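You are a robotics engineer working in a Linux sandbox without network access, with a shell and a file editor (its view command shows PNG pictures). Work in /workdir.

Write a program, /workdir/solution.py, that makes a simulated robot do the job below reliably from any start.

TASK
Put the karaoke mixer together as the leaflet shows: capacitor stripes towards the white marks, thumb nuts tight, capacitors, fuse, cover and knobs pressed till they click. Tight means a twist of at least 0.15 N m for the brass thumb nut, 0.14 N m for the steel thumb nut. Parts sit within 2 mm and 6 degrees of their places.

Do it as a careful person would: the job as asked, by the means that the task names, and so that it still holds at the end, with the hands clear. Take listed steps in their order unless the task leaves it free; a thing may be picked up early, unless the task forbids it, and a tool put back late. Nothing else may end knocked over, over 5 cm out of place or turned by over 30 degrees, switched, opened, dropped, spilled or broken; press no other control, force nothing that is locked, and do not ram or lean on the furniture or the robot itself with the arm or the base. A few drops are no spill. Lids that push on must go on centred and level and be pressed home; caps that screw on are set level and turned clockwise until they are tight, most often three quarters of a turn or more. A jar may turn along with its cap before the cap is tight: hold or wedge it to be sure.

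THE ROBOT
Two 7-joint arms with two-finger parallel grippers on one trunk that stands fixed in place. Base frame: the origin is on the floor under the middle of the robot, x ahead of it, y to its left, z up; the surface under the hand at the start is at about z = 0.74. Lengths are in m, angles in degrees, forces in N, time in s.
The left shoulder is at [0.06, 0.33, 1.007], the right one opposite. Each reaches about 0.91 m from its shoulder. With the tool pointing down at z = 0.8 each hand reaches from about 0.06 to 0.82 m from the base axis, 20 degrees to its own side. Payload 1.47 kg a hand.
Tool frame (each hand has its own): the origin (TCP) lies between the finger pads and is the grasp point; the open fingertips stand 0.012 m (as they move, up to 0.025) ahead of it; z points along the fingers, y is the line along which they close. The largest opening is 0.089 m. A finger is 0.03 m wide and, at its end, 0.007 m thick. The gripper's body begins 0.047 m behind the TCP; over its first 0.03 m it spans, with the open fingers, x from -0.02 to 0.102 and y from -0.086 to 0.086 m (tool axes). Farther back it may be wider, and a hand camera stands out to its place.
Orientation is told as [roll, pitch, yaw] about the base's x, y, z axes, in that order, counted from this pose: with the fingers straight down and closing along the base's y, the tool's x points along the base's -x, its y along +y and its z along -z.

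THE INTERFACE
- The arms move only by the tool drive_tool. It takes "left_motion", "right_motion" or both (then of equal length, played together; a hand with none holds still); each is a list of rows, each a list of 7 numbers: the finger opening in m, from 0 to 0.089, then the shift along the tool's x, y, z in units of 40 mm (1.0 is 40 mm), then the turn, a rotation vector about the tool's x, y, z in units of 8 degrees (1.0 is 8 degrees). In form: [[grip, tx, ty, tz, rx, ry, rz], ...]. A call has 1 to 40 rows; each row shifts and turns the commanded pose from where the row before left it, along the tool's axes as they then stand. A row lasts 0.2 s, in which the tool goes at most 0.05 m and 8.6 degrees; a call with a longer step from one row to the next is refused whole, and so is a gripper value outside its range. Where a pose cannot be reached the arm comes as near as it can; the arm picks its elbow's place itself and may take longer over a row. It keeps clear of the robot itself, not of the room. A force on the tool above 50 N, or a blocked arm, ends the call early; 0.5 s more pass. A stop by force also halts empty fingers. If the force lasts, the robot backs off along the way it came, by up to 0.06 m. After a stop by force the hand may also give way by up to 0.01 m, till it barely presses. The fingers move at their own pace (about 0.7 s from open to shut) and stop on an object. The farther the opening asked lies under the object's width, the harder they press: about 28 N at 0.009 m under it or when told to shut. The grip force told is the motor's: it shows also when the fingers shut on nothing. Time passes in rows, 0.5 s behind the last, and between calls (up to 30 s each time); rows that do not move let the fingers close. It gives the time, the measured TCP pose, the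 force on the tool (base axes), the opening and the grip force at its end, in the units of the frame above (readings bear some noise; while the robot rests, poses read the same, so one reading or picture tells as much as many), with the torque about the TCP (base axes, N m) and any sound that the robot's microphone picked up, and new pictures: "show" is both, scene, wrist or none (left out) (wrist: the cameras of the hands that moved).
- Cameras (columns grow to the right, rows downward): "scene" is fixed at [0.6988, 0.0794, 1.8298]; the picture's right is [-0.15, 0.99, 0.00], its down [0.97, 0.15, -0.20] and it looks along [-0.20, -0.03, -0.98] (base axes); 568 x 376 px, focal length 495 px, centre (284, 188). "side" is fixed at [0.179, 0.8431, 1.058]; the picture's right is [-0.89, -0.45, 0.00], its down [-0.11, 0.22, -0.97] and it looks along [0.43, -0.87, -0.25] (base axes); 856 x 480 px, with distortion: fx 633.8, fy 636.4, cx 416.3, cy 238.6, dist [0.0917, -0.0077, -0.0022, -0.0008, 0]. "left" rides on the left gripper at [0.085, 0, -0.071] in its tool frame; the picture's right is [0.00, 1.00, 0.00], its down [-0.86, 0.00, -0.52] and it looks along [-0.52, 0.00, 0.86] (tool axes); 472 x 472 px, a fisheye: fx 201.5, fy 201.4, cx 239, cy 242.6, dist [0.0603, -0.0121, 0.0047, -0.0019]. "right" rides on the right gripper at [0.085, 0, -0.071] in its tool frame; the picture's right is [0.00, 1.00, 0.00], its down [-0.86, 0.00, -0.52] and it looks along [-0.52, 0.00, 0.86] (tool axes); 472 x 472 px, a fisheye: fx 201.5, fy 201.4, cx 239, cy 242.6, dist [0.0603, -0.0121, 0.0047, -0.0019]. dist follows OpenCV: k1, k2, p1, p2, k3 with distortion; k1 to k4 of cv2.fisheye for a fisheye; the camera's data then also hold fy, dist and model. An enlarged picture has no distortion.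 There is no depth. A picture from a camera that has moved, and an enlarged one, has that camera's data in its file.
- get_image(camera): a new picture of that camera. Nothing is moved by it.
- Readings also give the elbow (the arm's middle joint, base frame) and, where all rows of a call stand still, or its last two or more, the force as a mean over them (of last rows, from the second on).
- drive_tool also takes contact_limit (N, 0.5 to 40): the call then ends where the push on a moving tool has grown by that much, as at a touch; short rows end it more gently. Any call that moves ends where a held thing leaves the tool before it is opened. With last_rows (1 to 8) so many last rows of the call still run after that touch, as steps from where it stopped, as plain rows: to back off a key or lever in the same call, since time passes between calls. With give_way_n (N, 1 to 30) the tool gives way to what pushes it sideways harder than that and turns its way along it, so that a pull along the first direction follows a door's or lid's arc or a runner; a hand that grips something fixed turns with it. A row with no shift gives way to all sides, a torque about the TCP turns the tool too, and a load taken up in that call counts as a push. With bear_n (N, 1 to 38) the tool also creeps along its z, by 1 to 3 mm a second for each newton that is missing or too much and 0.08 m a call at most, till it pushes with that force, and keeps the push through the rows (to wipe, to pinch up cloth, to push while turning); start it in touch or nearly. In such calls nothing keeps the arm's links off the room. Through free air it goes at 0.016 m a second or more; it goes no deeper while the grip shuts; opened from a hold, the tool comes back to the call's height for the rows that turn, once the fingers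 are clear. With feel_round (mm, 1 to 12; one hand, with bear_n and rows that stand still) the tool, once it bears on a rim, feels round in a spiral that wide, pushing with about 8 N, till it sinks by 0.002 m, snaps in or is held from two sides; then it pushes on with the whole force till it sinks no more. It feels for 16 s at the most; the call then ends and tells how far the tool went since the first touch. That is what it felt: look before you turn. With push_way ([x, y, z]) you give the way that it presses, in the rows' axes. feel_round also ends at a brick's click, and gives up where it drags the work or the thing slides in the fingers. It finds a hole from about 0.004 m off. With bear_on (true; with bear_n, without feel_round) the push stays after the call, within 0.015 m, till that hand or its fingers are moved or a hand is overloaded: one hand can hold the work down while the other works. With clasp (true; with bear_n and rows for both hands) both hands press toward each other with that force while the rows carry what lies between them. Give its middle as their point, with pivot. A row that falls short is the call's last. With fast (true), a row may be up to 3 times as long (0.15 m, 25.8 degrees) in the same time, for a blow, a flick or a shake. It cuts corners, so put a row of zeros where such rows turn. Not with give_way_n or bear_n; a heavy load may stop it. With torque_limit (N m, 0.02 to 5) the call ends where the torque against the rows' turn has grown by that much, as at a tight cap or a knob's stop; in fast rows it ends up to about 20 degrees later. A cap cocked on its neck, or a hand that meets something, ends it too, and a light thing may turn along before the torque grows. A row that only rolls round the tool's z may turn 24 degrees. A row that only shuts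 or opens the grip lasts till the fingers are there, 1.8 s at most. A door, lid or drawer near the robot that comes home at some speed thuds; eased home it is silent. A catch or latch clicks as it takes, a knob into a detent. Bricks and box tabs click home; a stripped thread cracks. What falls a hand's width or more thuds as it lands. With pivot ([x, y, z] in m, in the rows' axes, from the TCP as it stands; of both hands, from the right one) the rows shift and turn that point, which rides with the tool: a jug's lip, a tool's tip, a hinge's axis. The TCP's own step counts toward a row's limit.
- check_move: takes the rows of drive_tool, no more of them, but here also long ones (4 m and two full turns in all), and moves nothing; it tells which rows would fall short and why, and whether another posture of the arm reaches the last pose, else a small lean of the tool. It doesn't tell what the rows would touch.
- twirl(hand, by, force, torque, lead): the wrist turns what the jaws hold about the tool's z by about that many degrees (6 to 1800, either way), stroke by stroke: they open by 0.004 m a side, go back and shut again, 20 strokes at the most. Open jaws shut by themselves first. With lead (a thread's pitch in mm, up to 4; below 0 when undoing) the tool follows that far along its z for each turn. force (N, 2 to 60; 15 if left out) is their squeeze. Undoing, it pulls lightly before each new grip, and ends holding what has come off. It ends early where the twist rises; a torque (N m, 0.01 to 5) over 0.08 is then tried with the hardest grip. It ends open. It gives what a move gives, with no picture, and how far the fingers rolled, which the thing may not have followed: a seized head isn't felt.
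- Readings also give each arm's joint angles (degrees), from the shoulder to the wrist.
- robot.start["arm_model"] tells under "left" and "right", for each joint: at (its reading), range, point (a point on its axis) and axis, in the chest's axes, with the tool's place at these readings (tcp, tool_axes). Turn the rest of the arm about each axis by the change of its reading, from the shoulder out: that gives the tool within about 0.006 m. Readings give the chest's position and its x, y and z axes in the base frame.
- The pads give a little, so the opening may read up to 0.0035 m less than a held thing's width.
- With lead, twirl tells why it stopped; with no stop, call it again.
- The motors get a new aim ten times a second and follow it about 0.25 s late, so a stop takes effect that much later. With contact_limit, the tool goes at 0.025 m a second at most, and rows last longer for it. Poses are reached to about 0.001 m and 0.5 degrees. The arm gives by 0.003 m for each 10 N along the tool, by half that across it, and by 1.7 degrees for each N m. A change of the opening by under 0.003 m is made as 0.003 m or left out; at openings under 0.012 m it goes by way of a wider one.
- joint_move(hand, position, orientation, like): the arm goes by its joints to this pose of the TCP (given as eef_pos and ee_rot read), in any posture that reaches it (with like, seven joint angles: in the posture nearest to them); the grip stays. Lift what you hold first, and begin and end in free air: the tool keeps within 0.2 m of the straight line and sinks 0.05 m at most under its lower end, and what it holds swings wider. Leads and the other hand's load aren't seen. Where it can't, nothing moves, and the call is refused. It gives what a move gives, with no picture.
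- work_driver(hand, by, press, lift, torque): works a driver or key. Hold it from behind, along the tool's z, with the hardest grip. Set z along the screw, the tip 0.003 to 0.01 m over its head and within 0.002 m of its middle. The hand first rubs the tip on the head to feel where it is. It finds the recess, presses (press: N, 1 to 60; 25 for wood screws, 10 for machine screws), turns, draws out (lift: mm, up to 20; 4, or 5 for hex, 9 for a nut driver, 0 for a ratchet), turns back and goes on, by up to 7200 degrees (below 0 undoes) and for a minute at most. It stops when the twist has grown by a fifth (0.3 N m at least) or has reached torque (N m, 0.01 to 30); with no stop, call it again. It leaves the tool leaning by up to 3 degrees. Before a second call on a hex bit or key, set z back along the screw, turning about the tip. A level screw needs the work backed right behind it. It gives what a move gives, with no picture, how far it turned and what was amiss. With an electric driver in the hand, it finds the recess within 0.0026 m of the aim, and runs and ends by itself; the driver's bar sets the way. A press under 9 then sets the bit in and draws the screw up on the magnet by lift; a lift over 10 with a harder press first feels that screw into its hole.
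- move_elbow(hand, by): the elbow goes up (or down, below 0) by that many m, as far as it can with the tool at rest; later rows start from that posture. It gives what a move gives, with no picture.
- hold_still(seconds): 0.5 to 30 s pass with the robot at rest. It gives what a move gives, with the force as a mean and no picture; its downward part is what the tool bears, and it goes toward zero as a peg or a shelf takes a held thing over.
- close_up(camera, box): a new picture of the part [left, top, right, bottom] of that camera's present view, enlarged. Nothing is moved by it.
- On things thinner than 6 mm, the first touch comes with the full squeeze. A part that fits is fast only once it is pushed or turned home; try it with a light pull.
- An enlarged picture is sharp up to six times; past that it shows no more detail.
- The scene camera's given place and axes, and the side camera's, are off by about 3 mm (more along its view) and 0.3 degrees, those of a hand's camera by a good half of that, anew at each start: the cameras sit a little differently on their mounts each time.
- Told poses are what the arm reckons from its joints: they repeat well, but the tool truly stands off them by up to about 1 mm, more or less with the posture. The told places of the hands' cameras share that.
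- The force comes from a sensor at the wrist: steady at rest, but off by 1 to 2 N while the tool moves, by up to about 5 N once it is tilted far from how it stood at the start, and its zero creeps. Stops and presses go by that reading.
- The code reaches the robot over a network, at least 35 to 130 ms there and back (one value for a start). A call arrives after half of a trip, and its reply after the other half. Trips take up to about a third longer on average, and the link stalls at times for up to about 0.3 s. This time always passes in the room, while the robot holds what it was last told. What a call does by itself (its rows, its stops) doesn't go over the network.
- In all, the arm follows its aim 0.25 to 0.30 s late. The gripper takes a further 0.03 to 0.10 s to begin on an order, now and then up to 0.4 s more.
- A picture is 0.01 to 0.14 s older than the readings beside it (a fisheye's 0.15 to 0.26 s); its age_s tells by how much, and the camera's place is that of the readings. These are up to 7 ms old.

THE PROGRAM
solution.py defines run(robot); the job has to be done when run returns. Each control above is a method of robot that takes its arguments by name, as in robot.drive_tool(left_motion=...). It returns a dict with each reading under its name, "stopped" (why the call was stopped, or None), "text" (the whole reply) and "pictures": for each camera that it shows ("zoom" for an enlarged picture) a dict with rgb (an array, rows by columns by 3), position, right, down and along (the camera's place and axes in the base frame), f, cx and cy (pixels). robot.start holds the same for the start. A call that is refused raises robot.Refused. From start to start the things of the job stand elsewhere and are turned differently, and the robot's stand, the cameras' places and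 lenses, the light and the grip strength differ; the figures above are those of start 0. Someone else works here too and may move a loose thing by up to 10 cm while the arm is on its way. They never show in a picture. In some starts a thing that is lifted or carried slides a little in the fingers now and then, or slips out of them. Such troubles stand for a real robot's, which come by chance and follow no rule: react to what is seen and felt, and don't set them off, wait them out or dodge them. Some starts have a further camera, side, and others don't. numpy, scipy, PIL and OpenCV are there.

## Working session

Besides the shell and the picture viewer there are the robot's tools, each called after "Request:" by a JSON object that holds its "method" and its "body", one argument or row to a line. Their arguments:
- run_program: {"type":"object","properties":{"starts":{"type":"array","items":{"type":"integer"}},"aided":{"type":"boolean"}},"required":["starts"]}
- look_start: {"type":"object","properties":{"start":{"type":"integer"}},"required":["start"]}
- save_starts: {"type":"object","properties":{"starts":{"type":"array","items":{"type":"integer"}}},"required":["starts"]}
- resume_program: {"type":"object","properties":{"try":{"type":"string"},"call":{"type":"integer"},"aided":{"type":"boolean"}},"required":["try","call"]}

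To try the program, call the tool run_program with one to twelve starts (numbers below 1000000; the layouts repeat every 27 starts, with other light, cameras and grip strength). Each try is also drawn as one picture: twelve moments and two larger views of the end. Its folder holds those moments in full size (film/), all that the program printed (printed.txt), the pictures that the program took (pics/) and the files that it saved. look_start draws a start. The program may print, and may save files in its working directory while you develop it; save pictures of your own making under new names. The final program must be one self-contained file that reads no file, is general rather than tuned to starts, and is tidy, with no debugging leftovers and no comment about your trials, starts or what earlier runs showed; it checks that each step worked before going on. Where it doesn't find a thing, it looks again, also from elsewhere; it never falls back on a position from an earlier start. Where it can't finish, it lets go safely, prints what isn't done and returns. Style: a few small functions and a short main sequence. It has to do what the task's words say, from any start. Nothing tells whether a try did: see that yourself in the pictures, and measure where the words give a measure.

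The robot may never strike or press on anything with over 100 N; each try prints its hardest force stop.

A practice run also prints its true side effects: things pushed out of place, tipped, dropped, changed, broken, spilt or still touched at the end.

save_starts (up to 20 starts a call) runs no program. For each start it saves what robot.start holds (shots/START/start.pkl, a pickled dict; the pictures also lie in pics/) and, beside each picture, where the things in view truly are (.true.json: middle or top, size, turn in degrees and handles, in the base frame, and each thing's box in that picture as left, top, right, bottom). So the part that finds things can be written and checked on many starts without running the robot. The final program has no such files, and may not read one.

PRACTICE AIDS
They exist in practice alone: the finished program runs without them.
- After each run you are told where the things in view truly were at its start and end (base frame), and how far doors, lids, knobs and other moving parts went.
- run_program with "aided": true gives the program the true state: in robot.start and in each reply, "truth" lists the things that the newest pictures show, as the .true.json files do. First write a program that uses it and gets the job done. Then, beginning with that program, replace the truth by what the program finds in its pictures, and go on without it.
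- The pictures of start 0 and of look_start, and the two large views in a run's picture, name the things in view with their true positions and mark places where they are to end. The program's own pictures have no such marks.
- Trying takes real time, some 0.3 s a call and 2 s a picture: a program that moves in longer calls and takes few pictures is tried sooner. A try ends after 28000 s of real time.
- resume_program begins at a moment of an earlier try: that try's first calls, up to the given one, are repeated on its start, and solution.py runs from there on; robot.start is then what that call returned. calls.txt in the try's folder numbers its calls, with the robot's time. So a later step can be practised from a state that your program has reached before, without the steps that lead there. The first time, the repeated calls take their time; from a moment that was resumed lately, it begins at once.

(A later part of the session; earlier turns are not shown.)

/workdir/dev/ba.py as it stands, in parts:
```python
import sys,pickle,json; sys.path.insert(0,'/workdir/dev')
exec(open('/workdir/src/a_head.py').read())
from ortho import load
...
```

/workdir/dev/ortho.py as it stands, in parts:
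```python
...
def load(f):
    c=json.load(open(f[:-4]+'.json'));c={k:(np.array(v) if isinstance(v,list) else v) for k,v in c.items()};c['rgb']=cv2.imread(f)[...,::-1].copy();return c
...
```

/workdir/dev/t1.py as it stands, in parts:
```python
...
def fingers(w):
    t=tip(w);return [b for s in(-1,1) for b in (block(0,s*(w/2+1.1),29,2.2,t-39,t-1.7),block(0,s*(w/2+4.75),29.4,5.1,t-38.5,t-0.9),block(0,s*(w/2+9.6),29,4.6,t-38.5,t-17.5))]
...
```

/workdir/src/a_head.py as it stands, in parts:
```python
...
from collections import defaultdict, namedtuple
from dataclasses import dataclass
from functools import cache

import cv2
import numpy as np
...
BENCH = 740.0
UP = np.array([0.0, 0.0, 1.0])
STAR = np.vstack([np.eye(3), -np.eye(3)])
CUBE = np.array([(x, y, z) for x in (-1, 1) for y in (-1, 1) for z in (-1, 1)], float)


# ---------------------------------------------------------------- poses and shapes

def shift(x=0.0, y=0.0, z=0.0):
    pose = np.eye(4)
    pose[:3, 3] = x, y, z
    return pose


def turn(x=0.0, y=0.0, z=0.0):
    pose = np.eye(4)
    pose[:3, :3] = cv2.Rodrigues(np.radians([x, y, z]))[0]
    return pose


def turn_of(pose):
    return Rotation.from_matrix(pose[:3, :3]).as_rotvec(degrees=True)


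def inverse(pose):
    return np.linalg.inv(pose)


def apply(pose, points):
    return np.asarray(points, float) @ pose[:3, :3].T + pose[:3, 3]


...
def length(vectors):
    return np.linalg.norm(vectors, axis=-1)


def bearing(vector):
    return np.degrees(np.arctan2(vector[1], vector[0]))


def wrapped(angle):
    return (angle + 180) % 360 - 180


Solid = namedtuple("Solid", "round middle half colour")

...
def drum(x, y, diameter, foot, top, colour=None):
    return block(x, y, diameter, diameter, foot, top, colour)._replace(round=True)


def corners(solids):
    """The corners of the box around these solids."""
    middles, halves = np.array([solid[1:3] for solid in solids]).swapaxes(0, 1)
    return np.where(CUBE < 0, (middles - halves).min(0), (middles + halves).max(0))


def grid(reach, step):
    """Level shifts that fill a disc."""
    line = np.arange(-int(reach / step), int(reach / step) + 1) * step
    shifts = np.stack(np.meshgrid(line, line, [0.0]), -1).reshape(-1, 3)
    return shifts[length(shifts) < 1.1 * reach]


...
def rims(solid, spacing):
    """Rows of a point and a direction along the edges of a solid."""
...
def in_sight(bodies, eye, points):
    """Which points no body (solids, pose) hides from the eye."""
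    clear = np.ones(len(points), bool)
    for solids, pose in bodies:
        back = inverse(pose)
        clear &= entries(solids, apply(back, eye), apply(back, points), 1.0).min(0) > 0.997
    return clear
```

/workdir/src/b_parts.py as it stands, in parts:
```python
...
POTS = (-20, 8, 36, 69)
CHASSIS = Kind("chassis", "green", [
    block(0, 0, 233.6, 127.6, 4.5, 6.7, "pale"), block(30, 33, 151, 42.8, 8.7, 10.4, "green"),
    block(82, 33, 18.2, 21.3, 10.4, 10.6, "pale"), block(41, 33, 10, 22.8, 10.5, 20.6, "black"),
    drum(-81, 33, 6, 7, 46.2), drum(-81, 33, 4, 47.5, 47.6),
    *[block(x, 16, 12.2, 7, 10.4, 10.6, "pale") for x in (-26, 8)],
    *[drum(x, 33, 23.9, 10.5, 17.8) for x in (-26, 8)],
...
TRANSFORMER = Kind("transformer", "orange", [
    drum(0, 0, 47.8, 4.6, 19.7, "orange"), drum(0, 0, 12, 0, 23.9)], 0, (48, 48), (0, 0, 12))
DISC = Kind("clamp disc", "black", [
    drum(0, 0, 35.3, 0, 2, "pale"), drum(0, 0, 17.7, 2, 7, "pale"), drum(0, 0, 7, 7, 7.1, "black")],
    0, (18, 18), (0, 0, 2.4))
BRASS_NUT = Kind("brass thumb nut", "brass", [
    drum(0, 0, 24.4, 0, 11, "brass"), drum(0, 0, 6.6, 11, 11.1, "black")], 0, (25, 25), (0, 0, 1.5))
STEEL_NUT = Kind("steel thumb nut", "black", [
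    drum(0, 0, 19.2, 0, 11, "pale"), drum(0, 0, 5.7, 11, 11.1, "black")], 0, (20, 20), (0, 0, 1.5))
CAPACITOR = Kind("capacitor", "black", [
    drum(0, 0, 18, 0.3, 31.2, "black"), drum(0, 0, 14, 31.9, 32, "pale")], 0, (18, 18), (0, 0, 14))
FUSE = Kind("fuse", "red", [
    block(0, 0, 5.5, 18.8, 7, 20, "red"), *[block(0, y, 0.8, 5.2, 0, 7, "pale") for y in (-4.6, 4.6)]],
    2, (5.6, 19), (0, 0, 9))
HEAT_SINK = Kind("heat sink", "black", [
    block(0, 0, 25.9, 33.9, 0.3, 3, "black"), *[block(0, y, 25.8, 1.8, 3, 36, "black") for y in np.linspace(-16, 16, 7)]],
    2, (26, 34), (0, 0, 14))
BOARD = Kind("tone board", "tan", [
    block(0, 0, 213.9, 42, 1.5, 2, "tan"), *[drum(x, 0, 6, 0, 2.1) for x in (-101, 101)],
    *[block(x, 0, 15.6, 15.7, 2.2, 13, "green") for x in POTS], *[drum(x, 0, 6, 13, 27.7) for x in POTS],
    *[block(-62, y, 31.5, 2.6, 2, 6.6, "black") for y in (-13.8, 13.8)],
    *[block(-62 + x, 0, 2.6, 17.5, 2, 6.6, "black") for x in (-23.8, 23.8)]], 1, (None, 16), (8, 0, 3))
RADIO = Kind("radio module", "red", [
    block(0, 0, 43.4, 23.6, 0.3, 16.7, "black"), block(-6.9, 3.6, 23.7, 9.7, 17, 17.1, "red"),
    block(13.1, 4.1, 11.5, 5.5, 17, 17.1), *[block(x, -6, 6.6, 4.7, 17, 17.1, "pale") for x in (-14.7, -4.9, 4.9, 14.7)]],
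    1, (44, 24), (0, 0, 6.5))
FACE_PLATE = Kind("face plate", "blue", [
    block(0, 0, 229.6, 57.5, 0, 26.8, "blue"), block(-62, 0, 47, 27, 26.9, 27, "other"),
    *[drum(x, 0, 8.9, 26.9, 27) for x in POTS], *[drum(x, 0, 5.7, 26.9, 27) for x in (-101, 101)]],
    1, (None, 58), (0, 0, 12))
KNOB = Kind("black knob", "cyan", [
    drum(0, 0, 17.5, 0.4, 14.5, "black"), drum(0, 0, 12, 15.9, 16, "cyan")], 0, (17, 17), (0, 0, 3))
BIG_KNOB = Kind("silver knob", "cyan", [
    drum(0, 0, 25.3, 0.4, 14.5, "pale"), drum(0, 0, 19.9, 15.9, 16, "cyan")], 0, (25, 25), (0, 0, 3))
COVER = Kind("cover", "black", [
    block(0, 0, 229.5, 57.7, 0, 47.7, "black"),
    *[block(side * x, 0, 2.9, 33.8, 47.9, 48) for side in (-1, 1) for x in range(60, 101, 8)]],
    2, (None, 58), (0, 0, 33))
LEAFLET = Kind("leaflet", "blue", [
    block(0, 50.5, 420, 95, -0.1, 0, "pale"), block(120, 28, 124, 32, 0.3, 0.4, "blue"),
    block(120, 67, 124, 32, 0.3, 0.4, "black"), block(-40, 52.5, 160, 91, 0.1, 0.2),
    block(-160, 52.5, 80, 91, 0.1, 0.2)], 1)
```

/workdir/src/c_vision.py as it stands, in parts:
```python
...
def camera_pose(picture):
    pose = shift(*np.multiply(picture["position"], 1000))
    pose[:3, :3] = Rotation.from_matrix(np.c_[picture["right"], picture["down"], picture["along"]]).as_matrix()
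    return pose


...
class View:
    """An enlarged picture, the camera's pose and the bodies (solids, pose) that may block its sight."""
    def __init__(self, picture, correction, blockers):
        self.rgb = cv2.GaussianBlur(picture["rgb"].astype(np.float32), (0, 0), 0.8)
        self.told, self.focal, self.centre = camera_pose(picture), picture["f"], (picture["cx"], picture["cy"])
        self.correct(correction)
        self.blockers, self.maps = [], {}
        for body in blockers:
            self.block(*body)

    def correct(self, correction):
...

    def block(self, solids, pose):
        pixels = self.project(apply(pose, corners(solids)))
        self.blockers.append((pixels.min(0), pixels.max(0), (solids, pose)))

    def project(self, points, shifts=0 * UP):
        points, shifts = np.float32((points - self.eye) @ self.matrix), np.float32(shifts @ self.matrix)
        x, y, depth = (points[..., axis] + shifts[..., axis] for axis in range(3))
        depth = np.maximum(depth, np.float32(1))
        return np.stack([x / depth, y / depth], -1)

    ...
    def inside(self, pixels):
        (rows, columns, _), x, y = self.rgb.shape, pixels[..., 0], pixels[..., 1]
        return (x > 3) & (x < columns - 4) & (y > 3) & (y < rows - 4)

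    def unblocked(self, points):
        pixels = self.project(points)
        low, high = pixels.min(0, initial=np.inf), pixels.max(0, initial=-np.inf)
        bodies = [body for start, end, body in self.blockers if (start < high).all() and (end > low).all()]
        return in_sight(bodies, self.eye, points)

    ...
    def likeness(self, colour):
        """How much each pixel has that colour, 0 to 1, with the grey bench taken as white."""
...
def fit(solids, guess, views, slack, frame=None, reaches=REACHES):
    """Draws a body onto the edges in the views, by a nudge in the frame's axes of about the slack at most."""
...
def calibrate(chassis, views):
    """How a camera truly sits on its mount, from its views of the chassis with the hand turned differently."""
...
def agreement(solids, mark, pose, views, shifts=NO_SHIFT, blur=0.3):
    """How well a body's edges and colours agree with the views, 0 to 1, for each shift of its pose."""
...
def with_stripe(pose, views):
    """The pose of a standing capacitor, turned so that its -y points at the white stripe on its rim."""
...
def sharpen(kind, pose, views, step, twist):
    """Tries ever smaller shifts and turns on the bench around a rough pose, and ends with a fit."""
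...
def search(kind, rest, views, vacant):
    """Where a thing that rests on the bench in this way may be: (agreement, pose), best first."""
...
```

```bash
cd /workdir && cp -r src dev/src_v0 && cat >> src/b_parts.py <<'E'

# The leaflet with its prop, the wall behind it, what stands along the wall to its right, and the drop before the bench.
SHEET = [block(0, y, 420, 8, -90, 0) for y in range(4, 316, 8)]
WALL = [block(0, 325, 2400, 400, 0, 900), block(810, 190, 780, 400, 0, 320)]
BRINK = [block(0, -560, 2400, 400, -9, 0)]

Step = namedtuple("Step", "kind seat entry turns lean force torque", defaults=(0, 0))
STEPS = [  # seat on the chassis, height at which the part may first touch, turns that fit, most lean of the hand
    Step(TRANSFORMER, (-81, 33, 7), 48, 24, 15),
    Step(DISC, (-81, 33, 31), 48, 24, 8),
    Step(BRASS_NUT, (-81, 33, 38), 48, 24, 0, torque=0.22),
    *[Step(CAPACITOR, (x, 33, 10.6), 19, 1, 8, force=26) for x in (-26, 8)],
    Step(FUSE, (41, 33, 13.6), 21, 2, 35, force=12),
    Step(HEAT_SINK, (82, 33, 10.6), 16, 2, 15),
    Step(BOARD, (0, -33, 16), 45, 1, 8),
    Step(RADIO, (-62, -33, 18), 23, 1, 15),
    Step(FACE_PLATE, (0, -33, 7), 45, 1, 8),
    *[Step(STEEL_NUT, (x, -33, 34), 45, 24, 0, torque=0.21) for x in (-101, 101)],
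    Step(BIG_KNOB, (POTS[3], -33, 35), 44, 24, 8, force=26),
    *[Step(KNOB, (x, -33, 35), 44, 24, 8, force=26) for x in POTS[:3]],
    Step(COVER, (0, 33, 7), 50, 2, 8, force=26)]
E
python3 - <<'E'
import re
s=open('/workdir/src/a_head.py').read()
s=s.replace('''def apply(pose, points):
    return np.asarray(points, float) @ pose[:3, :3].T + pose[:3, 3]
''','''def apply(pose, points):
    return np.asarray(points, float) @ pose[:3, :3].T + pose[:3, 3]
''')
s=s.replace('''CUBE = np.array([(x, y, z) for x in (-1, 1) for y in (-1, 1) for z in (-1, 1)], float)
''','''CUBE = np.array([(x, y, z) for x in (-1, 1) for y in (-1, 1) for z in (-1, 1)], float)


class Setback(Exception):
    """A step did not work out; the text tells how."""
''').replace('from dataclasses import dataclass','from dataclasses import dataclass, replace')
open('/workdir/src/a_head.py','w').write(s)
E
cat > src/d_arm.py <<'E'


# ---------------------------------------------------------------- the arms

DOWN = np.diag([-1.0, 1.0, -1.0, 1.0])
STILL = [0.0] * 6
CAMERA = block(93.5, 0, 35, 32, -99, -66)


def tool_pose(place, yaw, lean=(0, 0, 0)):
    return shift(*place) @ turn(*lean) @ turn(z=yaw) @ DOWN


def yaw_of(poses):
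    return bearing([poses[..., 1, 1] - poses[..., 0, 0], -poses[..., 1, 0] - poses[..., 0, 1]])


def lean_of(pose):
    return turn_of(pose @ DOWN @ turn(z=-yaw_of(pose)))


def fingertip(width):
    """How far the fingertips stand ahead of the tool's origin at this opening."""
    return np.interp(width, [0, 20, 30, 50, 70, 88.8], [24.8, 25.6, 25.2, 23, 18.8, 12.4])


def hand(width):
    tip = fingertip(width)
    finger = ((1.1, 29, 2.2, 38.5, 1.7), (4.75, 29.4, 5.1, 38.5, 0.9), (9.6, 29, 4.6, 38.5, 17.5),
              (10, 30, 20, 55, 39), (15, 30, 40, 70, 53), (22 - width / 19, 30, 64 - width / 9.5, 100, 68))
    return [*[block(0, side * (width / 2 + y), broad, thick, tip - start, tip - end)
              for side in (-1, 1) for y, broad, thick, start, end in finger],
            block(4, 0, 48, 98, -130, -47), block(-42, 0, 24, 34, -118, -81), drum(0, 0, 90, -300, -130)]


@cache
def skin(width):
    """Points along the edges of the hand, closest on the fingers."""
    return np.vstack([rims(solid, 4 if solid.half[1] < 3 else 11)[:, :3] for solid in [*hand(width), CAMERA]])


class Arm:
    def __init__(self, robot, name):
        self.robot, self.name, self.side = robot, name, 1 if name == "left" else -1
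        model = robot.start["arm_model"][name]
        self.shoulder = 1000 * np.add(robot.start["chest position"], model["point"][0])
        self.roll_sense = -np.sign(np.dot(model["axis"][6], model["tool_axes"][2]))
        self.home = tool_pose((400, 420 * self.side, 950), 45 * self.side)
        self.read(robot.start)
        self.opening = 89
        self.lens = robot.start["pictures"][name]
        self.mount = inverse(self.pose) @ camera_pose(self.lens)
        self.correction = np.eye(4)
        self.load = None  # the part in the fingers, with its pose in the tool's frame

    def read(self, reply):
        self.pose = shift(*np.multiply(reply[self.name + "_eef_pos"], 1000))
        self.pose[:3, :3] = Rotation.from_euler("xyz", reply[self.name + "_ee_rot"], degrees=True).as_matrix()
        self.pose = self.pose @ DOWN
        self.width = 1000 * reply[self.name + "_gripper_width"]
        self.roll = 180 + self.roll_sense * reply[self.name + "_joint angles"][6]
        return reply

    def roll_at(self, poses):
        """The last joint's angle at these poses: 0 and 360 are its stops, with the camera towards the shoulder."""
        return (yaw_of(poses) - bearing((poses[..., :3, 3] - self.shoulder).T).T) % 360

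    def strain(self, poses):
        """A cost that grows as the poses near the end of the arm's reach or of its last joint's range."""
        axis = poses[..., :3, 2]
        to_shoulder = self.shoulder - poses[..., :3, 3] + 247 * axis
        stretch = np.hypot(length(np.cross(to_shoulder, axis)) - 76, (to_shoulder * axis).sum(-1))
        twist = abs(self.roll_at(poses) - 180) + 60 * length(axis[..., :2])
        return (np.interp(stretch, [180, 260, 590, 632, 645, 900], [100, 0, 0, 6, 100, 999])
                + np.interp(twist, [0, 150, 165, 175], [0, 1, 8, 100]))

    def path(self, goals, step=40):
        """Poses that lead through the goals, turning the way that keeps the last joint off its stops."""
        poses = [self.pose]
        roll = self.roll + wrapped(self.roll_at(self.pose) - self.roll)
        for goal in goals:
            start = poses[-1]
            lean, yaw, swing = lean_of(start), yaw_of(start), wrapped(yaw_of(goal) - yaw_of(start))
            roll += swing - bearing(goal[:3, 3] - self.shoulder) + bearing(start[:3, 3] - self.shoulder)
            if not -10 < roll < 370:
                swing, roll = swing + roll % 360 - roll, roll % 360
            way, tilt = goal[:3, 3] - start[:3, 3], lean_of(goal) - lean
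            count = int(max(length(way) / step, (length(tilt) + abs(swing)) / 8.3) + 0.999)
            poses += [tool_pose(start[:3, 3] + way * t, yaw + swing * t, lean + tilt * t)
                      for t in np.linspace(0, 1, count + 1)[1:]]
        return poses

    def drive(self, rows, **options):
        for first in range(0, len(rows), 40):
            motion = [[float(value) for value in (self.opening / 1000, *row)] for row in rows[first:first + 40]]
            reply = self.read(self.robot.drive_tool(**{self.name + "_motion": motion}, **options))
            if self.load and self.width < self.opening + 3:
                self.load = None
                raise Setback("it is not in the fingers")
            if reply["stopped"]:
                break
        return reply

    def move(self, *goals, step=45, **options):
        poses = self.path(goals, step)
        steps = [inverse(a) @ b for a, b in zip(poses, poses[1:])]
        reply = self.drive([[*(each[:3, 3] / 40), *(turn_of(each) / 8)] for each in steps] + [STILL], **options)
        miss = inverse(self.pose) @ goals[-1]
        if not options and (length(miss[:3, 3]) > 8 or length(turn_of(miss)) > 6):
            raise Setback(f"the {self.name} hand did not get to its place")
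        return reply

    def set_fingers(self, opening):
        self.opening = round(np.clip(opening, 0, 89))
        self.drive([STILL])

    def look(self, regions, blockers=()):
        """Enlarged pictures of these regions, each given by some points, once the arm is at rest."""
        self.read(self.robot.hold_still(seconds=0.5))
        return [View(self.close_up(points), self.correction, [(hand(self.width), self.pose), *blockers]) for points in regions]

    def close_up(self, points):
        seen = apply(inverse(self.pose @ self.mount), points)
        flat = np.clip(seen[:, :2] / np.maximum(seen[:, 2:], 1), -1.5, 1.5)
        middle, half = (flat.max(0) + flat.min(0)) / 2, max(np.ptp(flat, axis=0).max() / 2, 0.15)
        lens = self.lens
        matrix = np.array([[lens["f"], 0, lens["cx"]], [0, lens["fy"], lens["cy"]], [0, 0, 1]])
        box = cv2.fisheye.distortPoints(np.array([[middle - half, middle + half]]), matrix, np.array(lens["dist"]))
        box = np.clip(box[0], 0, lens["rgb"].shape[1::-1]).round().astype(int).ravel().tolist()
        return self.robot.close_up(camera=self.name, box=box)["pictures"]["zoom"]
E
cat > src/e_world.py <<'E'


# ---------------------------------------------------------------- the bench

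MAP_CORNER, MAP_SIZE = np.array([150, -800]), np.array([1000, 1600])
PLAIN = 0.42  # the least agreement at which a thing counts as seen


@dataclass(eq=False)
class Thing:
    kind: Kind
    pose: np.ndarray

    def body(self):
        return self.kind.solids, self.pose

    def region(self, margin=0):
        return apply(self.pose, corners(self.kind.solids) + margin * CUBE)

    def regions(self, margin):
        """What to take pictures of: a small thing as a whole, a long one by halves."""
        region = self.region(margin)
        return [(region + end.mean(0)) / 2 for end in (region[:4], region[4:])] if self.kind.solids[0].half[0] > 50 else [region]


def cells(points):
    x, y = (np.clip(points[..., axis] - MAP_CORNER[axis] + 0.5, 0, MAP_SIZE[axis] - 1).astype(int) for axis in (0, 1))
    return x, y


def relief(bodies):
    """A map of the heights of these bodies (solids, pose) over the bench, with a cell for each mm."""
    shapes = [apply(pose, rims(solid, 2)[:, :3] if solid.round else corners([solid])) for solids, pose in bodies for solid in solids]
    heights = np.zeros(MAP_SIZE, np.float32)
    for points in sorted(shapes, key=lambda points: points[:, 2].max()):
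        cv2.fillConvexPoly(heights, cv2.convexHull(np.int32(points[:, 1::-1] - MAP_CORNER[::-1] + 0.5)), points[:, 2].max() - BENCH)
    return heights


def rests(kind):
    """The ways in which a thing of this kind may rest on the bench."""
    if kind is LEAFLET:
        return [turn(z=-90) @ turn(x=75)]
    return [shift(z=kind.solids[0].half[0]) @ turn(y=90)] if kind is FUSE else [np.eye(4)]


class Bench:
    """The arms, and all that they know of the things before them."""

    def __init__(self, robot):
        self.arms = [Arm(robot, "left"), Arm(robot, "right")]
        self.things, self.backdrop, self.refuted = [], [], []
        self.clutter = np.zeros(MAP_SIZE, np.uint8)
        self.todo = list(STEPS)

    @property
    def mixer(self):
        return self.things[0]

    def bodies(self, but=None):
        return [thing.body() for thing in self.things if thing is not but] + self.backdrop

    def missing(self):
        kinds = [CHASSIS, LEAFLET] + [step.kind for step in self.todo]
        for thing in self.things:
            kinds.remove(next(kind for kind in kinds if kind.name == thing.kind.name))
        return kinds

    def vacant(self, place):
        return in_sight(self.bodies(), place + 1500 * UP, np.array([[*place[:2], BENCH - 1]]))[0]

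    def doubt(self, thing):
        """What speaks against a find: it lies far from the kit, or a close look has refuted it before."""
        place = thing.pose[:3, 3]
        refuted = sum(each.kind is thing.kind and length(each.pose[:3, 3] - place) < 15 for each in self.refuted)
        return 0.15 * refuted + max(0, abs(place[1]) - 450) / 1000

    def find(self, kinds, views):
        """Notes the missing things of these kinds that the views show, the surest first."""
        found = [(score, Thing(kind, pose)) for kind in dict.fromkeys(self.missing()) if kind in kinds
                 for rest in rests(kind) for score, pose in search(kind, rest, views, self.vacant)]
        for score, thing in sorted(((score - self.doubt(thing), thing) for score, thing in found), key=lambda each: -each[0]):
            if score > PLAIN and thing.kind in self.missing() and self.vacant(thing.region().mean(0)):
                log("found", thing.kind.name, round(score, 2), thing.pose[:3, 3], round(bearing(thing.pose[:, 1]) - 90))
                self.things.append(thing)
                bodies = [thing.body()]
                if thing.kind is LEAFLET:
                    bodies = self.backdrop = [(SHEET, thing.pose), (WALL + BRINK, thing.pose @ turn(x=-75))]
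                for view in views:
                    view.block(bodies)

    def find_clutter(self, views):
        """Notes where the views show something other than the bare bench and the known things."""
        places = grid(750, 4) + (640, 0, BENCH)
        seen, bare = np.zeros((2, len(places)), bool)
        for view in views:
            shown = np.flatnonzero(view.inside(view.project(places)))
            shown = shown[view.unblocked(places[shown])]
            columns, rows = view.project(places[shown]).astype(int).T
            contrast = cv2.morphologyEx(np.log(view.rgb[..., 1] + 10), cv2.MORPH_GRADIENT, np.ones((5, 5)))
            seen[shown] = True
            bare[shown] |= ((contrast < 0.13) & (view.likeness("pale") > 0.5))[rows, columns]
        self.clutter[:] = 0
        self.clutter[cells(places[seen & ~bare])] = 1
        known = cv2.dilate(relief(self.bodies()), np.ones((19, 19))) > 0
        self.clutter = cv2.dilate(self.clutter * ~known, np.ones((11, 11)))


class Terrain:
    """The obstacles on the bench, with ever wider margins around them."""

    def __init__(self, bench, but=None):
        self.heights, self.clutter = relief(bench.bodies(but)), bench.clutter
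        self.margins = [(cv2.dilate(self.heights, cv2.getStructuringElement(cv2.MORPH_ELLIPSE, (size, size))), cost)
                        for size, cost in ((1, 12), (5, 6), (11, 2), (23, 0.6))]

    def clash(self, poses, points):
        """A cost that grows as these points of a hand or a part near an obstacle, for each of its poses."""
        places = np.float32(points) @ np.float32(poses[:, :3, :3]).swapaxes(1, 2) + np.float32(poses[:, None, :3, 3] - BENCH * UP)
        where, heights = cells(places), places[..., 2]
        costs = sum(cost * np.sqrt(np.maximum(tops[where] - heights, 0).max(1)) for tops, cost in self.margins)
        return costs + 2 * np.sqrt((self.clutter[where] * (heights < 35)).sum(1))
E
python3 - <<'E'
s=open('/workdir/src/c_vision.py').read()
s=s.replace('''        for body in blockers:
            self.block(*body)
''','''        self.block(blockers)
''').replace('''    def block(self, solids, pose):
        pixels = self.project(apply(pose, corners(solids)))
        self.blockers.append((pixels.min(0), pixels.max(0), (solids, pose)))
''','''    def block(self, bodies):
        for solids, pose in bodies:
            pixels = self.project(apply(pose, corners(solids)))
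            self.blockers.append((pixels.min(0), pixels.max(0), (solids, pose)))
''')
open('/workdir/src/c_vision.py','w').write(s)
E
cat > src/f_plan.py <<'E'


# ---------------------------------------------------------------- getting about

CRUISE = BENCH + 60  # nothing on the bench stands as high


def travel(bench, arm, goal):
    """Parks the other arm, then goes up, across and down to the goal, round whatever stands in the way."""
    other = bench.arms[arm.side > 0]
    if goal is not arm.home and length((other.pose - other.home)[:3, 3]) > 20:
        travel(bench, other, other.home)
    points, terrain = np.vstack([skin(arm.opening), *([arm.load.region()] if arm.load else [])]), Terrain(bench)

    def raised(pose):
        return shift(z=max(0, CRUISE - apply(pose, points)[:, 2].min())) @ pose

    def route(limit):
        ends = raised(arm.pose), raised(goal)
        bends = [shift(x=min(0, limit - end[0, 3])) @ end for end in ends]
        return np.array([raised(pose) for pose in arm.path([ends[0], *bends, ends[1]])])

    way = inverse(arm.pose) @ goal
    if length(way[:3, 3]) < 8 and length(turn_of(way)) < 8:
        return arm.move(goal)
    routes = [route(limit) for limit in range(950, 400, -60)]
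    best = min(routes, key=lambda poses: (terrain.clash(poses, points) + arm.strain(poses) / 10 + 0.5).sum())
    return arm.move(*best, goal)


def overlook(bench, x, y, regions):
    """Views of these regions from high above this place on the bench, by the hand on that side."""
    arm = bench.arms[int(y < 0)]
    arm.opening = 89
    travel(bench, arm, tool_pose((min(x, 640), y + 135 * arm.side, 1060), 90 * arm.side, (-15 * arm.side, 0, 0)))
    return arm.look(regions, bench.bodies())


def survey(bench, x):
    """Looks over the whole bench, along a line at this x, for all that is missing."""
    views = []
    for y in (425, 250, 75, -75, -250, -425):
        views += overlook(bench, x, y, [(middle, y, BENCH) + CUBE * (165, 165, 0) for middle in (535, 785)])
    for kinds in ([CHASSIS], [FACE_PLATE, COVER], [LEAFLET], [BOARD, TRANSFORMER], bench.missing()):
        if bench.things or kinds == [CHASSIS]:
            bench.find(kinds, views)
    bench.find_clutter(views)


def look_for(bench, kind, last_seen=None):
    """A thing of this kind: one that is known, else one near where it was last seen, else one anywhere."""
    for x in (None, 640, 520):
        if not any(thing.kind is kind for thing in bench.things):
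            if x:
                survey(bench, x)
            elif last_seen is not None:
                bench.find([kind], overlook(bench, *last_seen.pose[:2, 3], last_seen.regions(np.array([115, 115, 0]))))
    things = [thing for thing in bench.things if thing.kind is kind]
    if not things:
        raise Setback(f"no {kind.name} is to be seen")
    return things[-1]


def adjust_cameras(bench):
    for arm in bench.arms:
        views = []
        way = (bench.mixer.pose[:3, 3] - (40, 0, 0) - arm.shoulder)[:2]
        for roll, height in ((50, 850), (110, 940), (170, 850)):
            place = arm.shoulder[:2] + way * min(1, 670 / length(way))
            travel(bench, arm, tool_pose((*place, height), bearing(way) + roll * arm.side))
            views += arm.look([bench.mixer.region()], bench.bodies(bench.mixer))
        arm.correction, bench.mixer.pose = calibrate(bench.mixer.pose, views)
        log("calibrated", arm.name, arm.correction[:3, 3], turn_of(arm.correction), bench.mixer.pose[:3, 3], [agreement(CHASSIS.solids, "green", bench.mixer.pose, [v])[0].round(2) for v in views])
E
cat > dev/rec.py <<'E'
import pickle,sys,time
np.set_printoptions(precision=1,suppress=True,linewidth=170,legacy='1.25')
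class Rec:
    def __init__(s,robot):
        global REC
        REC=s;s.r=robot;s.start=robot.start;s.Refused=robot.Refused;s.f=open('rec.pkl','wb');s.n=0;s.t=robot.start.get('time_s',0);s.truth=robot.start.get('truth');s.last=robot.start
        pickle.dump(('start',{},dict(robot.start)),s.f)
    def __getattr__(s,name):
        if name.startswith('__'): raise AttributeError(name)
        def call(**k):
            r=getattr(s.r,name)(**k);s.n+=1;s.t=r.get('time_s',s.t);s.last=r
            if r.get('truth'):s.truth=r['truth']
            pickle.dump((name,k,dict(r)),s.f);s.f.flush()
            ls=[l[:110] for l in r['text'].split('\n') if not l.startswith(('time','left_','right_','chest','left joints','right joints','stops so far')) and 'changed by as much' not in l and 'mean' not in l]
            if ls and name not in('close_up','get_image'): log('   >',name,'|'.join(ls))
            return r
        return call
def log(*a): print(f'[{REC.n} {REC.t:.0f}]',*a)
sys.stdout=open('log.txt','w',buffering=1)
E
cat > solution.py <<'E'
import glob
for f in sorted(glob.glob('/workdir/src/*.py'))+['/workdir/dev/rec.py']: exec(compile(open(f).read(),f,'exec'))
def run(robot):
    robot=Rec(robot);bench=Bench(robot)
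    look_for(bench,LEAFLET);log('missing',[k.name for k in bench.missing()],time.process_time())
    adjust_cameras(bench)
    pickle.dump(([(t.kind.name,t.pose) for t in bench.things],bench.clutter,[a.correction for a in bench.arms]),open('state.pkl','wb'))
    log('end',time.process_time())
E
cat > /tmp/t.py <<'E'
exec(open('/workdir/dev/off.py').read())
for i in range(5):
    l=np.r_[np.random.randn(2)*30,0];y=np.random.uniform(-180,180);P=tool_pose([1,2,3],y,l);print(yaw_of(P)-y,lean_of(P)-l)
print(len(skin(30)),skin(89)[:,1].max(),skin(68)[:,1].max(),skin(30)[:,1].max())
E
python3 /tmp/t.py
```

```text
0.0 [0. 0. 0.]
0.0 [0. 0. 0.]
0.0 [0. 0. 0.]
0.0 [ 0. -0.  0.]
0.0 [ 0. -0. -0.]
710 89.13157894736842 80.84210526315789 65.84210526315789
```

```bash
cd /workdir && sed -i 's/BRINK = \[block(0, -560, 2400, 400, -9, 0)\]/BRINK = [block(0, -560, 2400, 400, -9, 0.01)]/' src/b_parts.py && cat > src/g_grasp.py <<'E'


# ---------------------------------------------------------------- choosing a grasp

Grasp = namedtuple("Grasp", "tool width opening aside")  # the tool's pose in the part's frame, and how it comes down
Plan = namedtuple("Plan", "cost arm grasp goal direct")
NO_PLAN = Plan(np.inf, None, None, None, False)
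PITCHES = (0, -4, 4, -8, 8, -15, 15, -22, 22, -30, 30, 40)
RELAY = 22  # the cost of setting a part down on the way


def upright(pose):
    return pose[2, 2] > 0.7


def grasps(part):
    """The ways to take a part, with the fingers closing level and their lowest corner at its grip point."""
    kind, pose = part.kind, part.pose
    if upright(pose):
        base, pitches = shift(*apply(pose, kind.grip)) @ turn(z=bearing(pose[:, 0])), PITCHES
        widths = {yaw: kind.spans[yaw % 180 == 0] for yaw in range(0, 360, 90 if kind.symmetry else 15)}
    else:
        base = shift(*apply(pose, 15 * UP)[:2], part.region()[:, 2].min() + 0.2) @ turn(z=bearing(pose[:, 2]))
        widths, pitches = dict.fromkeys((0, 180), kind.spans[int(abs(pose[2, 0]) > 0.7)]), (*PITCHES, 56, 60, 64)
    for (yaw, width), pitch in product(widths.items(), pitches):
        if width:
            side, back = np.sign(pitch), 1.5 / max(np.tan(np.radians(abs(pitch))), 0.1)
            tool = base @ turn(z=yaw) @ shift(x=side * back) @ turn(y=pitch) @ shift(-15 * side, 0, fingertip(width)) @ DOWN
            for aside in (0, -6, 6, -12, 12) if width > 50 else (0,):
                yield Grasp(inverse(pose) @ tool, width, min(round(width) + 9 + 2 * abs(aside), 89), aside)


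def plans(bench, terrain, part, goals, lean):
    """The cheapest plan that brings the part to each of these poses, with the hand leaning so far at most."""
    best = [NO_PLAN] * len(goals)
    for grasp in grasps(part):
        pick, places = (part.pose @ grasp.tool @ shift(y=grasp.aside))[None], goals @ grasp.tool
        leans = np.degrees(np.arccos(np.clip(-places[:, 2, 2], -1, 1)))
        if leans.min() < lean + 2:
            clash = terrain.clash(pick, skin(grasp.opening)) + terrain.clash(places, skin(round(grasp.width) + 7))
            for arm in bench.arms:
                change = np.tanh(length(turn_of(inverse(arm.pose) @ pick[0])) / 30)
                costs = clash + arm.strain(pick) + arm.strain(places) + 0.2 * (leans + abs(grasp.aside)) + change
                best = [Plan(cost, arm, grasp, goal, False) if cost < old.cost else old for cost, goal, old in zip(costs, goals, best)]
    return best


def cheapest(some):
    return min(some, key=lambda plan: plan.cost, default=NO_PLAN)


def seat_plan(bench, terrain, part, step):
    seats = np.array([bench.mixer.pose @ shift(*step.seat) @ turn(z=360 * k / step.turns) for k in range(step.turns)])
    return cheapest(plans(bench, terrain, part, seats, step.lean))._replace(direct=True)


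def free_poses(terrain, part):
    """Poses at which the part could be set down on the bare bench, within easy reach."""
    room = cv2.distanceTransform(np.uint8(terrain.heights + terrain.clutter == 0), cv2.DIST_L2, 3)
    spots = np.array(sorted(grid(440, 35), key=length)) + (520, 0, BENCH)
    rest = rests(part.kind)[0]
    poses = np.array([shift(*spot) @ turn(z=yaw) @ rest for spot in spots[room[cells(spots)] > 38] for yaw in range(0, 360, 30)])
    return poses[terrain.has_room(part.kind, poses)][:120] if len(poses) else poses


def choose(bench, part, step):
    """A plan that brings the part to its seat, or else to a place from which that is easy."""
    terrain = Terrain(bench, part)
    best = seat_plan(bench, terrain, part, step)
    goals = free_poses(terrain, part) if best.cost > RELAY + 5 else []
    for plan in sorted(plans(bench, terrain, part, goals, 65), key=lambda plan: plan.cost) if len(goals) else []:
        if RELAY + plan.cost + 5 < best.cost:
            onward = seat_plan(bench, terrain, Thing(part.kind, plan.goal), step)
            best = cheapest([best, plan._replace(cost=RELAY + plan.cost + onward.cost)])
    if best.cost > 100:
        raise Setback("no hand can get at it")
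    log("plan", best.arm.name, round(best.cost, 1), "direct" if best.direct else best.goal[:3, 3], "yaw", round(yaw_of(part.pose @ best.grasp.tool)), round(yaw_of(best.goal @ best.grasp.tool)), "lean", lean_of(part.pose @ best.grasp.tool)[:2], "aside", best.grasp.aside)
    return best


def pull_plan(bench):
    """A plan that draws the chassis to where an upright hand reaches all studs; None if it does so now."""
    def strain(pose):
        studs = [apply(pose, step.seat) + 30 * UP for step in STEPS if step.torque]
        return sum(min(arm.strain(tool_pose(stud, 180)) for arm in bench.arms) for stud in studs)

    mixer, terrain = bench.mixer, Terrain(bench, bench.mixer)
    goals = np.array([shift(*way) @ mixer.pose @ turn(z=yaw) for way in grid(42, 7) for yaw in (-8, 0, 8)])
    goals = goals[terrain.has_room(CHASSIS, goals) & [strain(goal) + RELAY < strain(mixer.pose) for goal in goals]]
    if len(goals):
        return cheapest(plan._replace(cost=plan.cost + strain(plan.goal)) for plan in plans(bench, terrain, mixer, goals, 30))
    return None
E
cat > src/h_steps.py <<'E'


# ---------------------------------------------------------------- handling the parts

def inspect(bench, arm, part):
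    """Measures a thing from close by. If it is not there, looks around for it."""
    score, pose = sharpen(part.kind, part.pose, arm.look(part.regions(14), bench.bodies(part)), 3, 5)
    log("inspect", part.kind.name, round(score, 2), (pose - part.pose)[:3, 3], turn_of(pose @ inverse(part.pose))[2].round(1))
    if score < PLAIN:
        recheck(bench, part)
        raise Setback(f"the {part.kind.name} is not where it was seen")
    part.pose = pose


def take(bench, part, planner):
    """Grips a part as the planner says once it is measured from close by, and gives that plan."""
    plan = planner()
    for _ in range(3):
        arm, before = plan.arm, part.pose @ plan.grasp.tool
        arm.opening = max(plan.grasp.opening, 66)
        travel(bench, arm, shift(z=CRUISE - BENCH - part.kind.grip[2] / 2) @ before @ shift(y=plan.grasp.aside))
        inspect(bench, arm, part)
        plan = planner() or plan
        if plan.arm is arm and near(before, part.pose @ plan.grasp.tool, 6, 12):
            break
    else:
        raise Setback("its place stays unclear")
    grasp, pick = plan.grasp, part.pose @ plan.grasp.tool
    depth = part.region()[:, 2].max() - apply(pick, skin(grasp.opening))[:, 2].min()
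    arm.opening = grasp.opening
    arm.move(shift(z=min(depth, 25) + 4) @ pick @ shift(y=grasp.aside), step=12)
    arm.move(shift(z=0 if upright(part.pose) else -2.5) @ pick @ shift(y=grasp.aside), contact_limit=4)
    log("at pick", (inverse(pick) @ arm.pose)[:3, 3])
    if (arm.pose - pick)[2, 3] > 2.5:
        raise Setback("the fingers met something on the way down")
    arm.set_fingers(grasp.width - 11)
    log("gripped", round(arm.width, 1), grasp.width)
    if not -4 < arm.width - grasp.width < 3:
        raise Setback("the fingers did not close on it")
    arm.load = Thing(part.kind, shift(*(inverse(arm.pose) @ pick)[:3, 3] * (1, 0, 1)) @ inverse(grasp.tool))
    return plan


def let_go(arm):
    """Opens the fingers a little and lifts the hand clear."""
    arm.load = None
    arm.set_fingers(arm.width + 8)
    arm.move(shift(z=max(CRUISE + 8 - apply(arm.pose, skin(arm.opening))[:, 2].min(), 0)) @ arm.pose, step=15)


def measure_load(arm, views):
    """Measures how the part sits in the fingers."""
    kind, guess = arm.load.kind, arm.pose @ arm.load.pose
    pose = fit(kind.solids, guess, views, (3, 0.001, 0.02, 0.001, 0.05, 0.001), arm.pose @ shift(z=20))
    if kind is CAPACITOR and upright(pose):
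        pose = with_stripe(pose, views)
    log("in hand", (inverse(arm.pose) @ (pose - guess))[:3, 3], turn_of(inverse(arm.pose) @ pose @ inverse(arm.load.pose)), agreement(kind.solids, kind.mark, pose, views)[0].round(2), round(arm.width, 1))
    arm.load.pose = inverse(arm.pose) @ pose


def measure_mixer(bench, views, part):
    """The pose of the mixer as these views show it, with this part before it."""
    mixer, views = bench.mixer, [view.behind([part.body()]) for view in views]
    score, pose = sharpen(mixer.kind, mixer.pose, views, 2, 1)
    if score < PLAIN - 0.1:
        recheck(bench, mixer)
        raise Setback("the mixer is not where it was seen")
    free = fit(mixer.kind.solids, pose, views, (3, 3, 2, 0.01, 0.01, 2))
    log("mixer", round(score, 2), (pose - mixer.pose)[:3, 3], turn_of(pose @ inverse(mixer.pose))[2].round(1), (free - pose)[:3, 3])
    mixer.pose = pose
    return free


def lower(arm, goal):
    """Goes down to a little under the goal, or to a touch."""
    arm.move(shift(z=-2) @ goal, contact_limit=4)
    log("lowered", (arm.pose - goal)[:3, 3])


def push(arm, force, **options):
    """Bears straight down with this force, and tells whether something clicked."""
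    reply = arm.drive([STILL] * 8, bear_n=force, push_way=(-arm.pose[2, :3]).tolist(), **options)
    return "snap" in reply["text"] or "click" in reply["text"]


def set_down(bench, arm, goal):
    """Puts the part in the fingers on the bench."""
    travel(bench, arm, shift(z=12) @ goal @ inverse(arm.load.pose))
    lower(arm, shift(z=-4) @ goal @ inverse(arm.load.pose))
    bench.things.append(Thing(arm.load.kind, goal))
    let_go(arm)


def insert(bench, arm, step, seat):
    """Brings the part in the fingers over its seat and down as far as it goes; gives the tool's pose for home."""
    gap = step.entry - step.seat[2]
    travel(bench, arm, shift(z=gap + 8) @ bench.mixer.pose @ seat @ inverse(arm.load.pose))
    views = arm.look([*Thing(step.kind, arm.pose @ arm.load.pose).regions(12), bench.mixer.region()], bench.bodies(bench.mixer))
    measure_load(arm, views[:-1])
    goal = measure_mixer(bench, views, Thing(step.kind, arm.pose @ arm.load.pose)) @ seat @ inverse(arm.load.pose)
    arm.move(shift(z=gap + 2) @ goal, step=4)
    lower(arm, goal)
    return goal


def screw(arm, step, goal):
    """Turns a thumb nut down until the twist reaches the step's torque."""
    arm.load = None
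    for _ in range(6):
        reply = arm.read(arm.robot.twirl(hand=arm.name, by=720, force=15, torque=step.torque, lead=0.6))
        log("twirled", (arm.pose - goal)[:3, 3], yaw_of(arm.pose).round(), yaw_of(goal).round(), arm.roll, arm.width)
        if "rose to the torque" in reply["text"]:
            return
        arm.opening = step.kind.spans[0] + 9
        arm.move(tool_pose(goal[:3, 3] + 1.5 * UP, yaw_of(arm.pose)), contact_limit=4)
    raise Setback("it does not get tight")


def check(bench, arm, step, seat):
    """Measures how the part sits at its seat."""
    arm.set_fingers(70)
    part = Thing(step.kind, bench.mixer.pose @ seat)
    views = arm.look([*part.regions(14), bench.mixer.region()], bench.bodies(bench.mixer))
    home = measure_mixer(bench, views, part) @ seat
    pose = fit(step.kind.solids, home, views[:-1], (0.1, 0.1, 3, 0.1, 0.1, 1 if step.kind.symmetry else 0.001))
    if step.kind is CAPACITOR:
        pose = with_stripe(pose, views[:1])
    log("CHECK", step.kind.name, (inverse(home) @ pose)[:3, 3], turn_of(inverse(home) @ pose), agreement(step.kind.solids, step.kind.mark, pose, views[:-1])[0].round(2))


def install(bench, step):
    """Fetches the part for a step, seats it and checks that it is home."""
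    part = look_for(bench, step.kind)
    plan = take(bench, part, lambda: choose(bench, part, step))
    arm, seat = plan.arm, inverse(bench.mixer.pose) @ plan.goal
    bench.things.remove(part)
    if not plan.direct:
        set_down(bench, arm, plan.goal)
        return False
    goal = insert(bench, arm, step, seat)
    if step.force:
        clicked = push(arm, step.force)
        log("pushed", clicked, (arm.pose - goal)[:3, 3])
        if not clicked and step.kind is not FUSE:
            clicked = push(arm, step.force, feel_round=3)
            log("felt", clicked, (arm.pose - goal)[:3, 3])
    elif (arm.pose - goal)[2, 3] > (8 if step.torque else 1.5):
        push(arm, 8, feel_round=3)
        log("felt", (arm.pose - goal)[:3, 3])
        lower(arm, shift(z=(goal - arm.pose)[2, 3]) @ arm.pose)
    if step.torque:
        screw(arm, step, goal)
    let_go(arm)
    check(bench, arm, step, seat)
    if step.force and not clicked:
        top = apply(bench.mixer.pose @ seat, corners(step.kind.solids)[-1] * UP)
        arm.opening = 0
        travel(bench, arm, tool_pose(top + 38 * UP, yaw_of(arm.pose)))
        lower(arm, tool_pose(top + 24 * UP, yaw_of(arm.pose)))
        log("top press", push(arm, 32), arm.pose[2, 3] - top[2] - 24)
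        arm.move(shift(z=40) @ arm.pose)
        check(bench, arm, step, seat)
    solids = [solid._replace(middle=tuple(np.add(solid.middle, step.seat))) for solid in step.kind.solids]
    bench.mixer.kind = replace(bench.mixer.kind, solids=bench.mixer.kind.solids + solids)
    return True


def bring_near(bench):
    """Draws the chassis nearer by its middle rib if its studs are too far off to screw a nut on."""
    if pull_plan(bench):
        plan = take(bench, bench.mixer, lambda: pull_plan(bench))
        log("pull", (plan.goal - bench.mixer.pose)[:3, 3], plan.cost)
        plan.arm.move(plan.goal @ inverse(plan.arm.load.pose), contact_limit=15)
        bench.mixer.pose = plan.goal
        let_go(plan.arm)
        inspect(bench, plan.arm, bench.mixer)


def free_hands(bench):
    """Sets down what a hand still holds, and lifts the hands clear."""
    for arm in bench.arms:
        if arm.load:
            terrain = Terrain(bench)
            goals = free_poses(terrain, arm.load)
            tools = goals @ inverse(arm.load.pose)
            set_down(bench, arm, goals[(arm.strain(tools) + terrain.clash(tools, skin(round(arm.width) + 7))).argmin()])
        elif arm.pose[2, 3] < CRUISE + 20:
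            let_go(arm)


def run(robot):
    bench = Bench(robot)
    look_for(bench, LEAFLET)
    adjust_cameras(bench)
    bring_near(bench)
    while bench.todo:
        for _ in range(6):
            try:
                log("=====", bench.todo[0].kind.name)
                if install(bench, bench.todo[0]):
                    break
            except Setback as setback:
                log("SETBACK", setback)
                free_hands(bench)
        else:
            break
        bench.todo.pop(0)
    for arm in bench.arms:
        travel(bench, arm, arm.home)
    log("END", len(bench.todo))
E
python3 - <<'E'
def sub(f,a,b):
    s=open('/workdir/src/'+f).read();assert s.count(a)==1,(f,a,s.count(a));open('/workdir/src/'+f,'w').write(s.replace(a,b))
sub('a_head.py','from functools import cache\n','from functools import cache\nfrom itertools import product\n')
sub('a_head.py','from dataclasses','from copy import copy\nfrom dataclasses')
sub('a_head.py','''Solid = namedtuple(''','''def near(pose, other, distance, angle):
    return length((pose - other)[:3, 3]) < distance and length(turn_of(inverse(pose) @ other)) < angle


Solid = namedtuple(''')
sub('d_arm.py','''        miss = inverse(self.pose) @ goals[-1]
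        if not options and (length(miss[:3, 3]) > 8 or length(turn_of(miss)) > 6):''','''        if not options and not near(self.pose, goals[-1], 8, 6):''')
sub('f_plan.py','''    way = inverse(arm.pose) @ goal
    if length(way[:3, 3]) < 8 and length(turn_of(way)) < 8:
        return arm.move(goal)
''','')
sub('f_plan.py','return arm.move(*best, goal)','arm.move(*best, goal)')
s=open('/workdir/src/f_plan.py').read()
a=s.index('def look_for');b=s.index('def adjust_cameras')
s=s[:a]+'''def look_for(bench, kind):
    """A thing of this kind; if none is known, looks over the bench, and once more from elsewhere."""
    for x in (640, 520, None):
        things = [thing for thing in bench.things if thing.kind is kind]
        if things:
            return things[-1]
        if x:
            survey(bench, x)
    raise Setback(f"no {kind.name} is to be seen")


def recheck(bench, thing):
    """Looks for a thing around the place where it is no longer seen."""
    bench.things.remove(thing)
    bench.refuted.append(thing)
    views = overlook(bench, *thing.pose[:2, 3], thing.regions(np.array([110, 110, 0])))
    bench.find([thing.kind], views)


'''+s[b:]
open('/workdir/src/f_plan.py','w').write(s)
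sub('f_plan.py','''    arm.opening = 89
    travel(bench, arm, tool_pose((min''','''    arm.opening = arm.opening if arm.load else 89
    travel(bench, arm, tool_pose((min''')
sub('f_plan.py','thing.regions(np.array([110, 110, 0]))','[region.mean(0) + CUBE * (135, 135, 0) for region in thing.regions(40)]')
sub('c_vision.py','''    def project(self''','''    def behind(self, bodies):
        """The same view with these bodies in the way, too."""
        view = copy(self)
        view.blockers = list(self.blockers)
        view.block(bodies)
        return view

    def project(self''')
sub('e_world.py','''    def clash(self''','''    def has_room(self, kind, poses):
        """At which of these poses a thing of this kind stays clear of all others."""
        low, high = corners(kind.solids)[[0, -1]]
        points = np.mgrid[low[0]:high[0]:30j, low[1]:high[1]:15j, low[2]:high[2]:2j].reshape(3, -1).T
        taken = (self.margins[1][0] > 1) | (self.clutter > 0)
        return np.array([not taken[cells(apply(pose, points))].any() for pose in poses])

    def clash(self''')
E
cat > dev/sub.py <<'E'
def sub(f,a,b):
    import glob
    f=glob.glob('/workdir/src/'+f+'*')[0];s=open(f).read();assert s.count(a)==1,(f,a,s.count(a));open(f,'w').write(s.replace(a,b))
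def put(f,name,text):
    "replace the top-level def/class (or method, if text is indented) of that name"
    import glob,re
    f=glob.glob('/workdir/src/'+f+'*')[0];s=open(f).read();ind=' '*(len(text)-len(text.lstrip(' ')))
    m=re.search(rf'^{ind}(def|class) {name}\b.*\n(({ind} .*)?\n)*',s,re.M);assert m,name
    tail=m.group(0)[len(m.group(0).rstrip('\n')):]
    open(f,'w').write(s[:m.start()]+(text.rstrip('\n')+tail if text.strip() else '')+s[m.end():])
E
cat > dev/build.sh <<'E'
cd /workdir; cat src/*.py dev/rec.py > solution.py
cat >> solution.py <<'X'
_run=run
def run(robot):
    try: _run(Rec(robot))
    except Exception:
        import traceback;traceback.print_exc(file=sys.stdout)
X
[ -n "$1" ] && cat $1 >> solution.py; python3 -m py_compile solution.py
E
sh dev/build.sh; wc -l src/*.py
```

```text
  153 src/a_head.py
   90 src/b_parts.py
  278 src/c_vision.py
  129 src/d_arm.py
  129 src/e_world.py
   75 src/f_plan.py
   92 src/g_grasp.py
  210 src/h_steps.py
 1156 total
```

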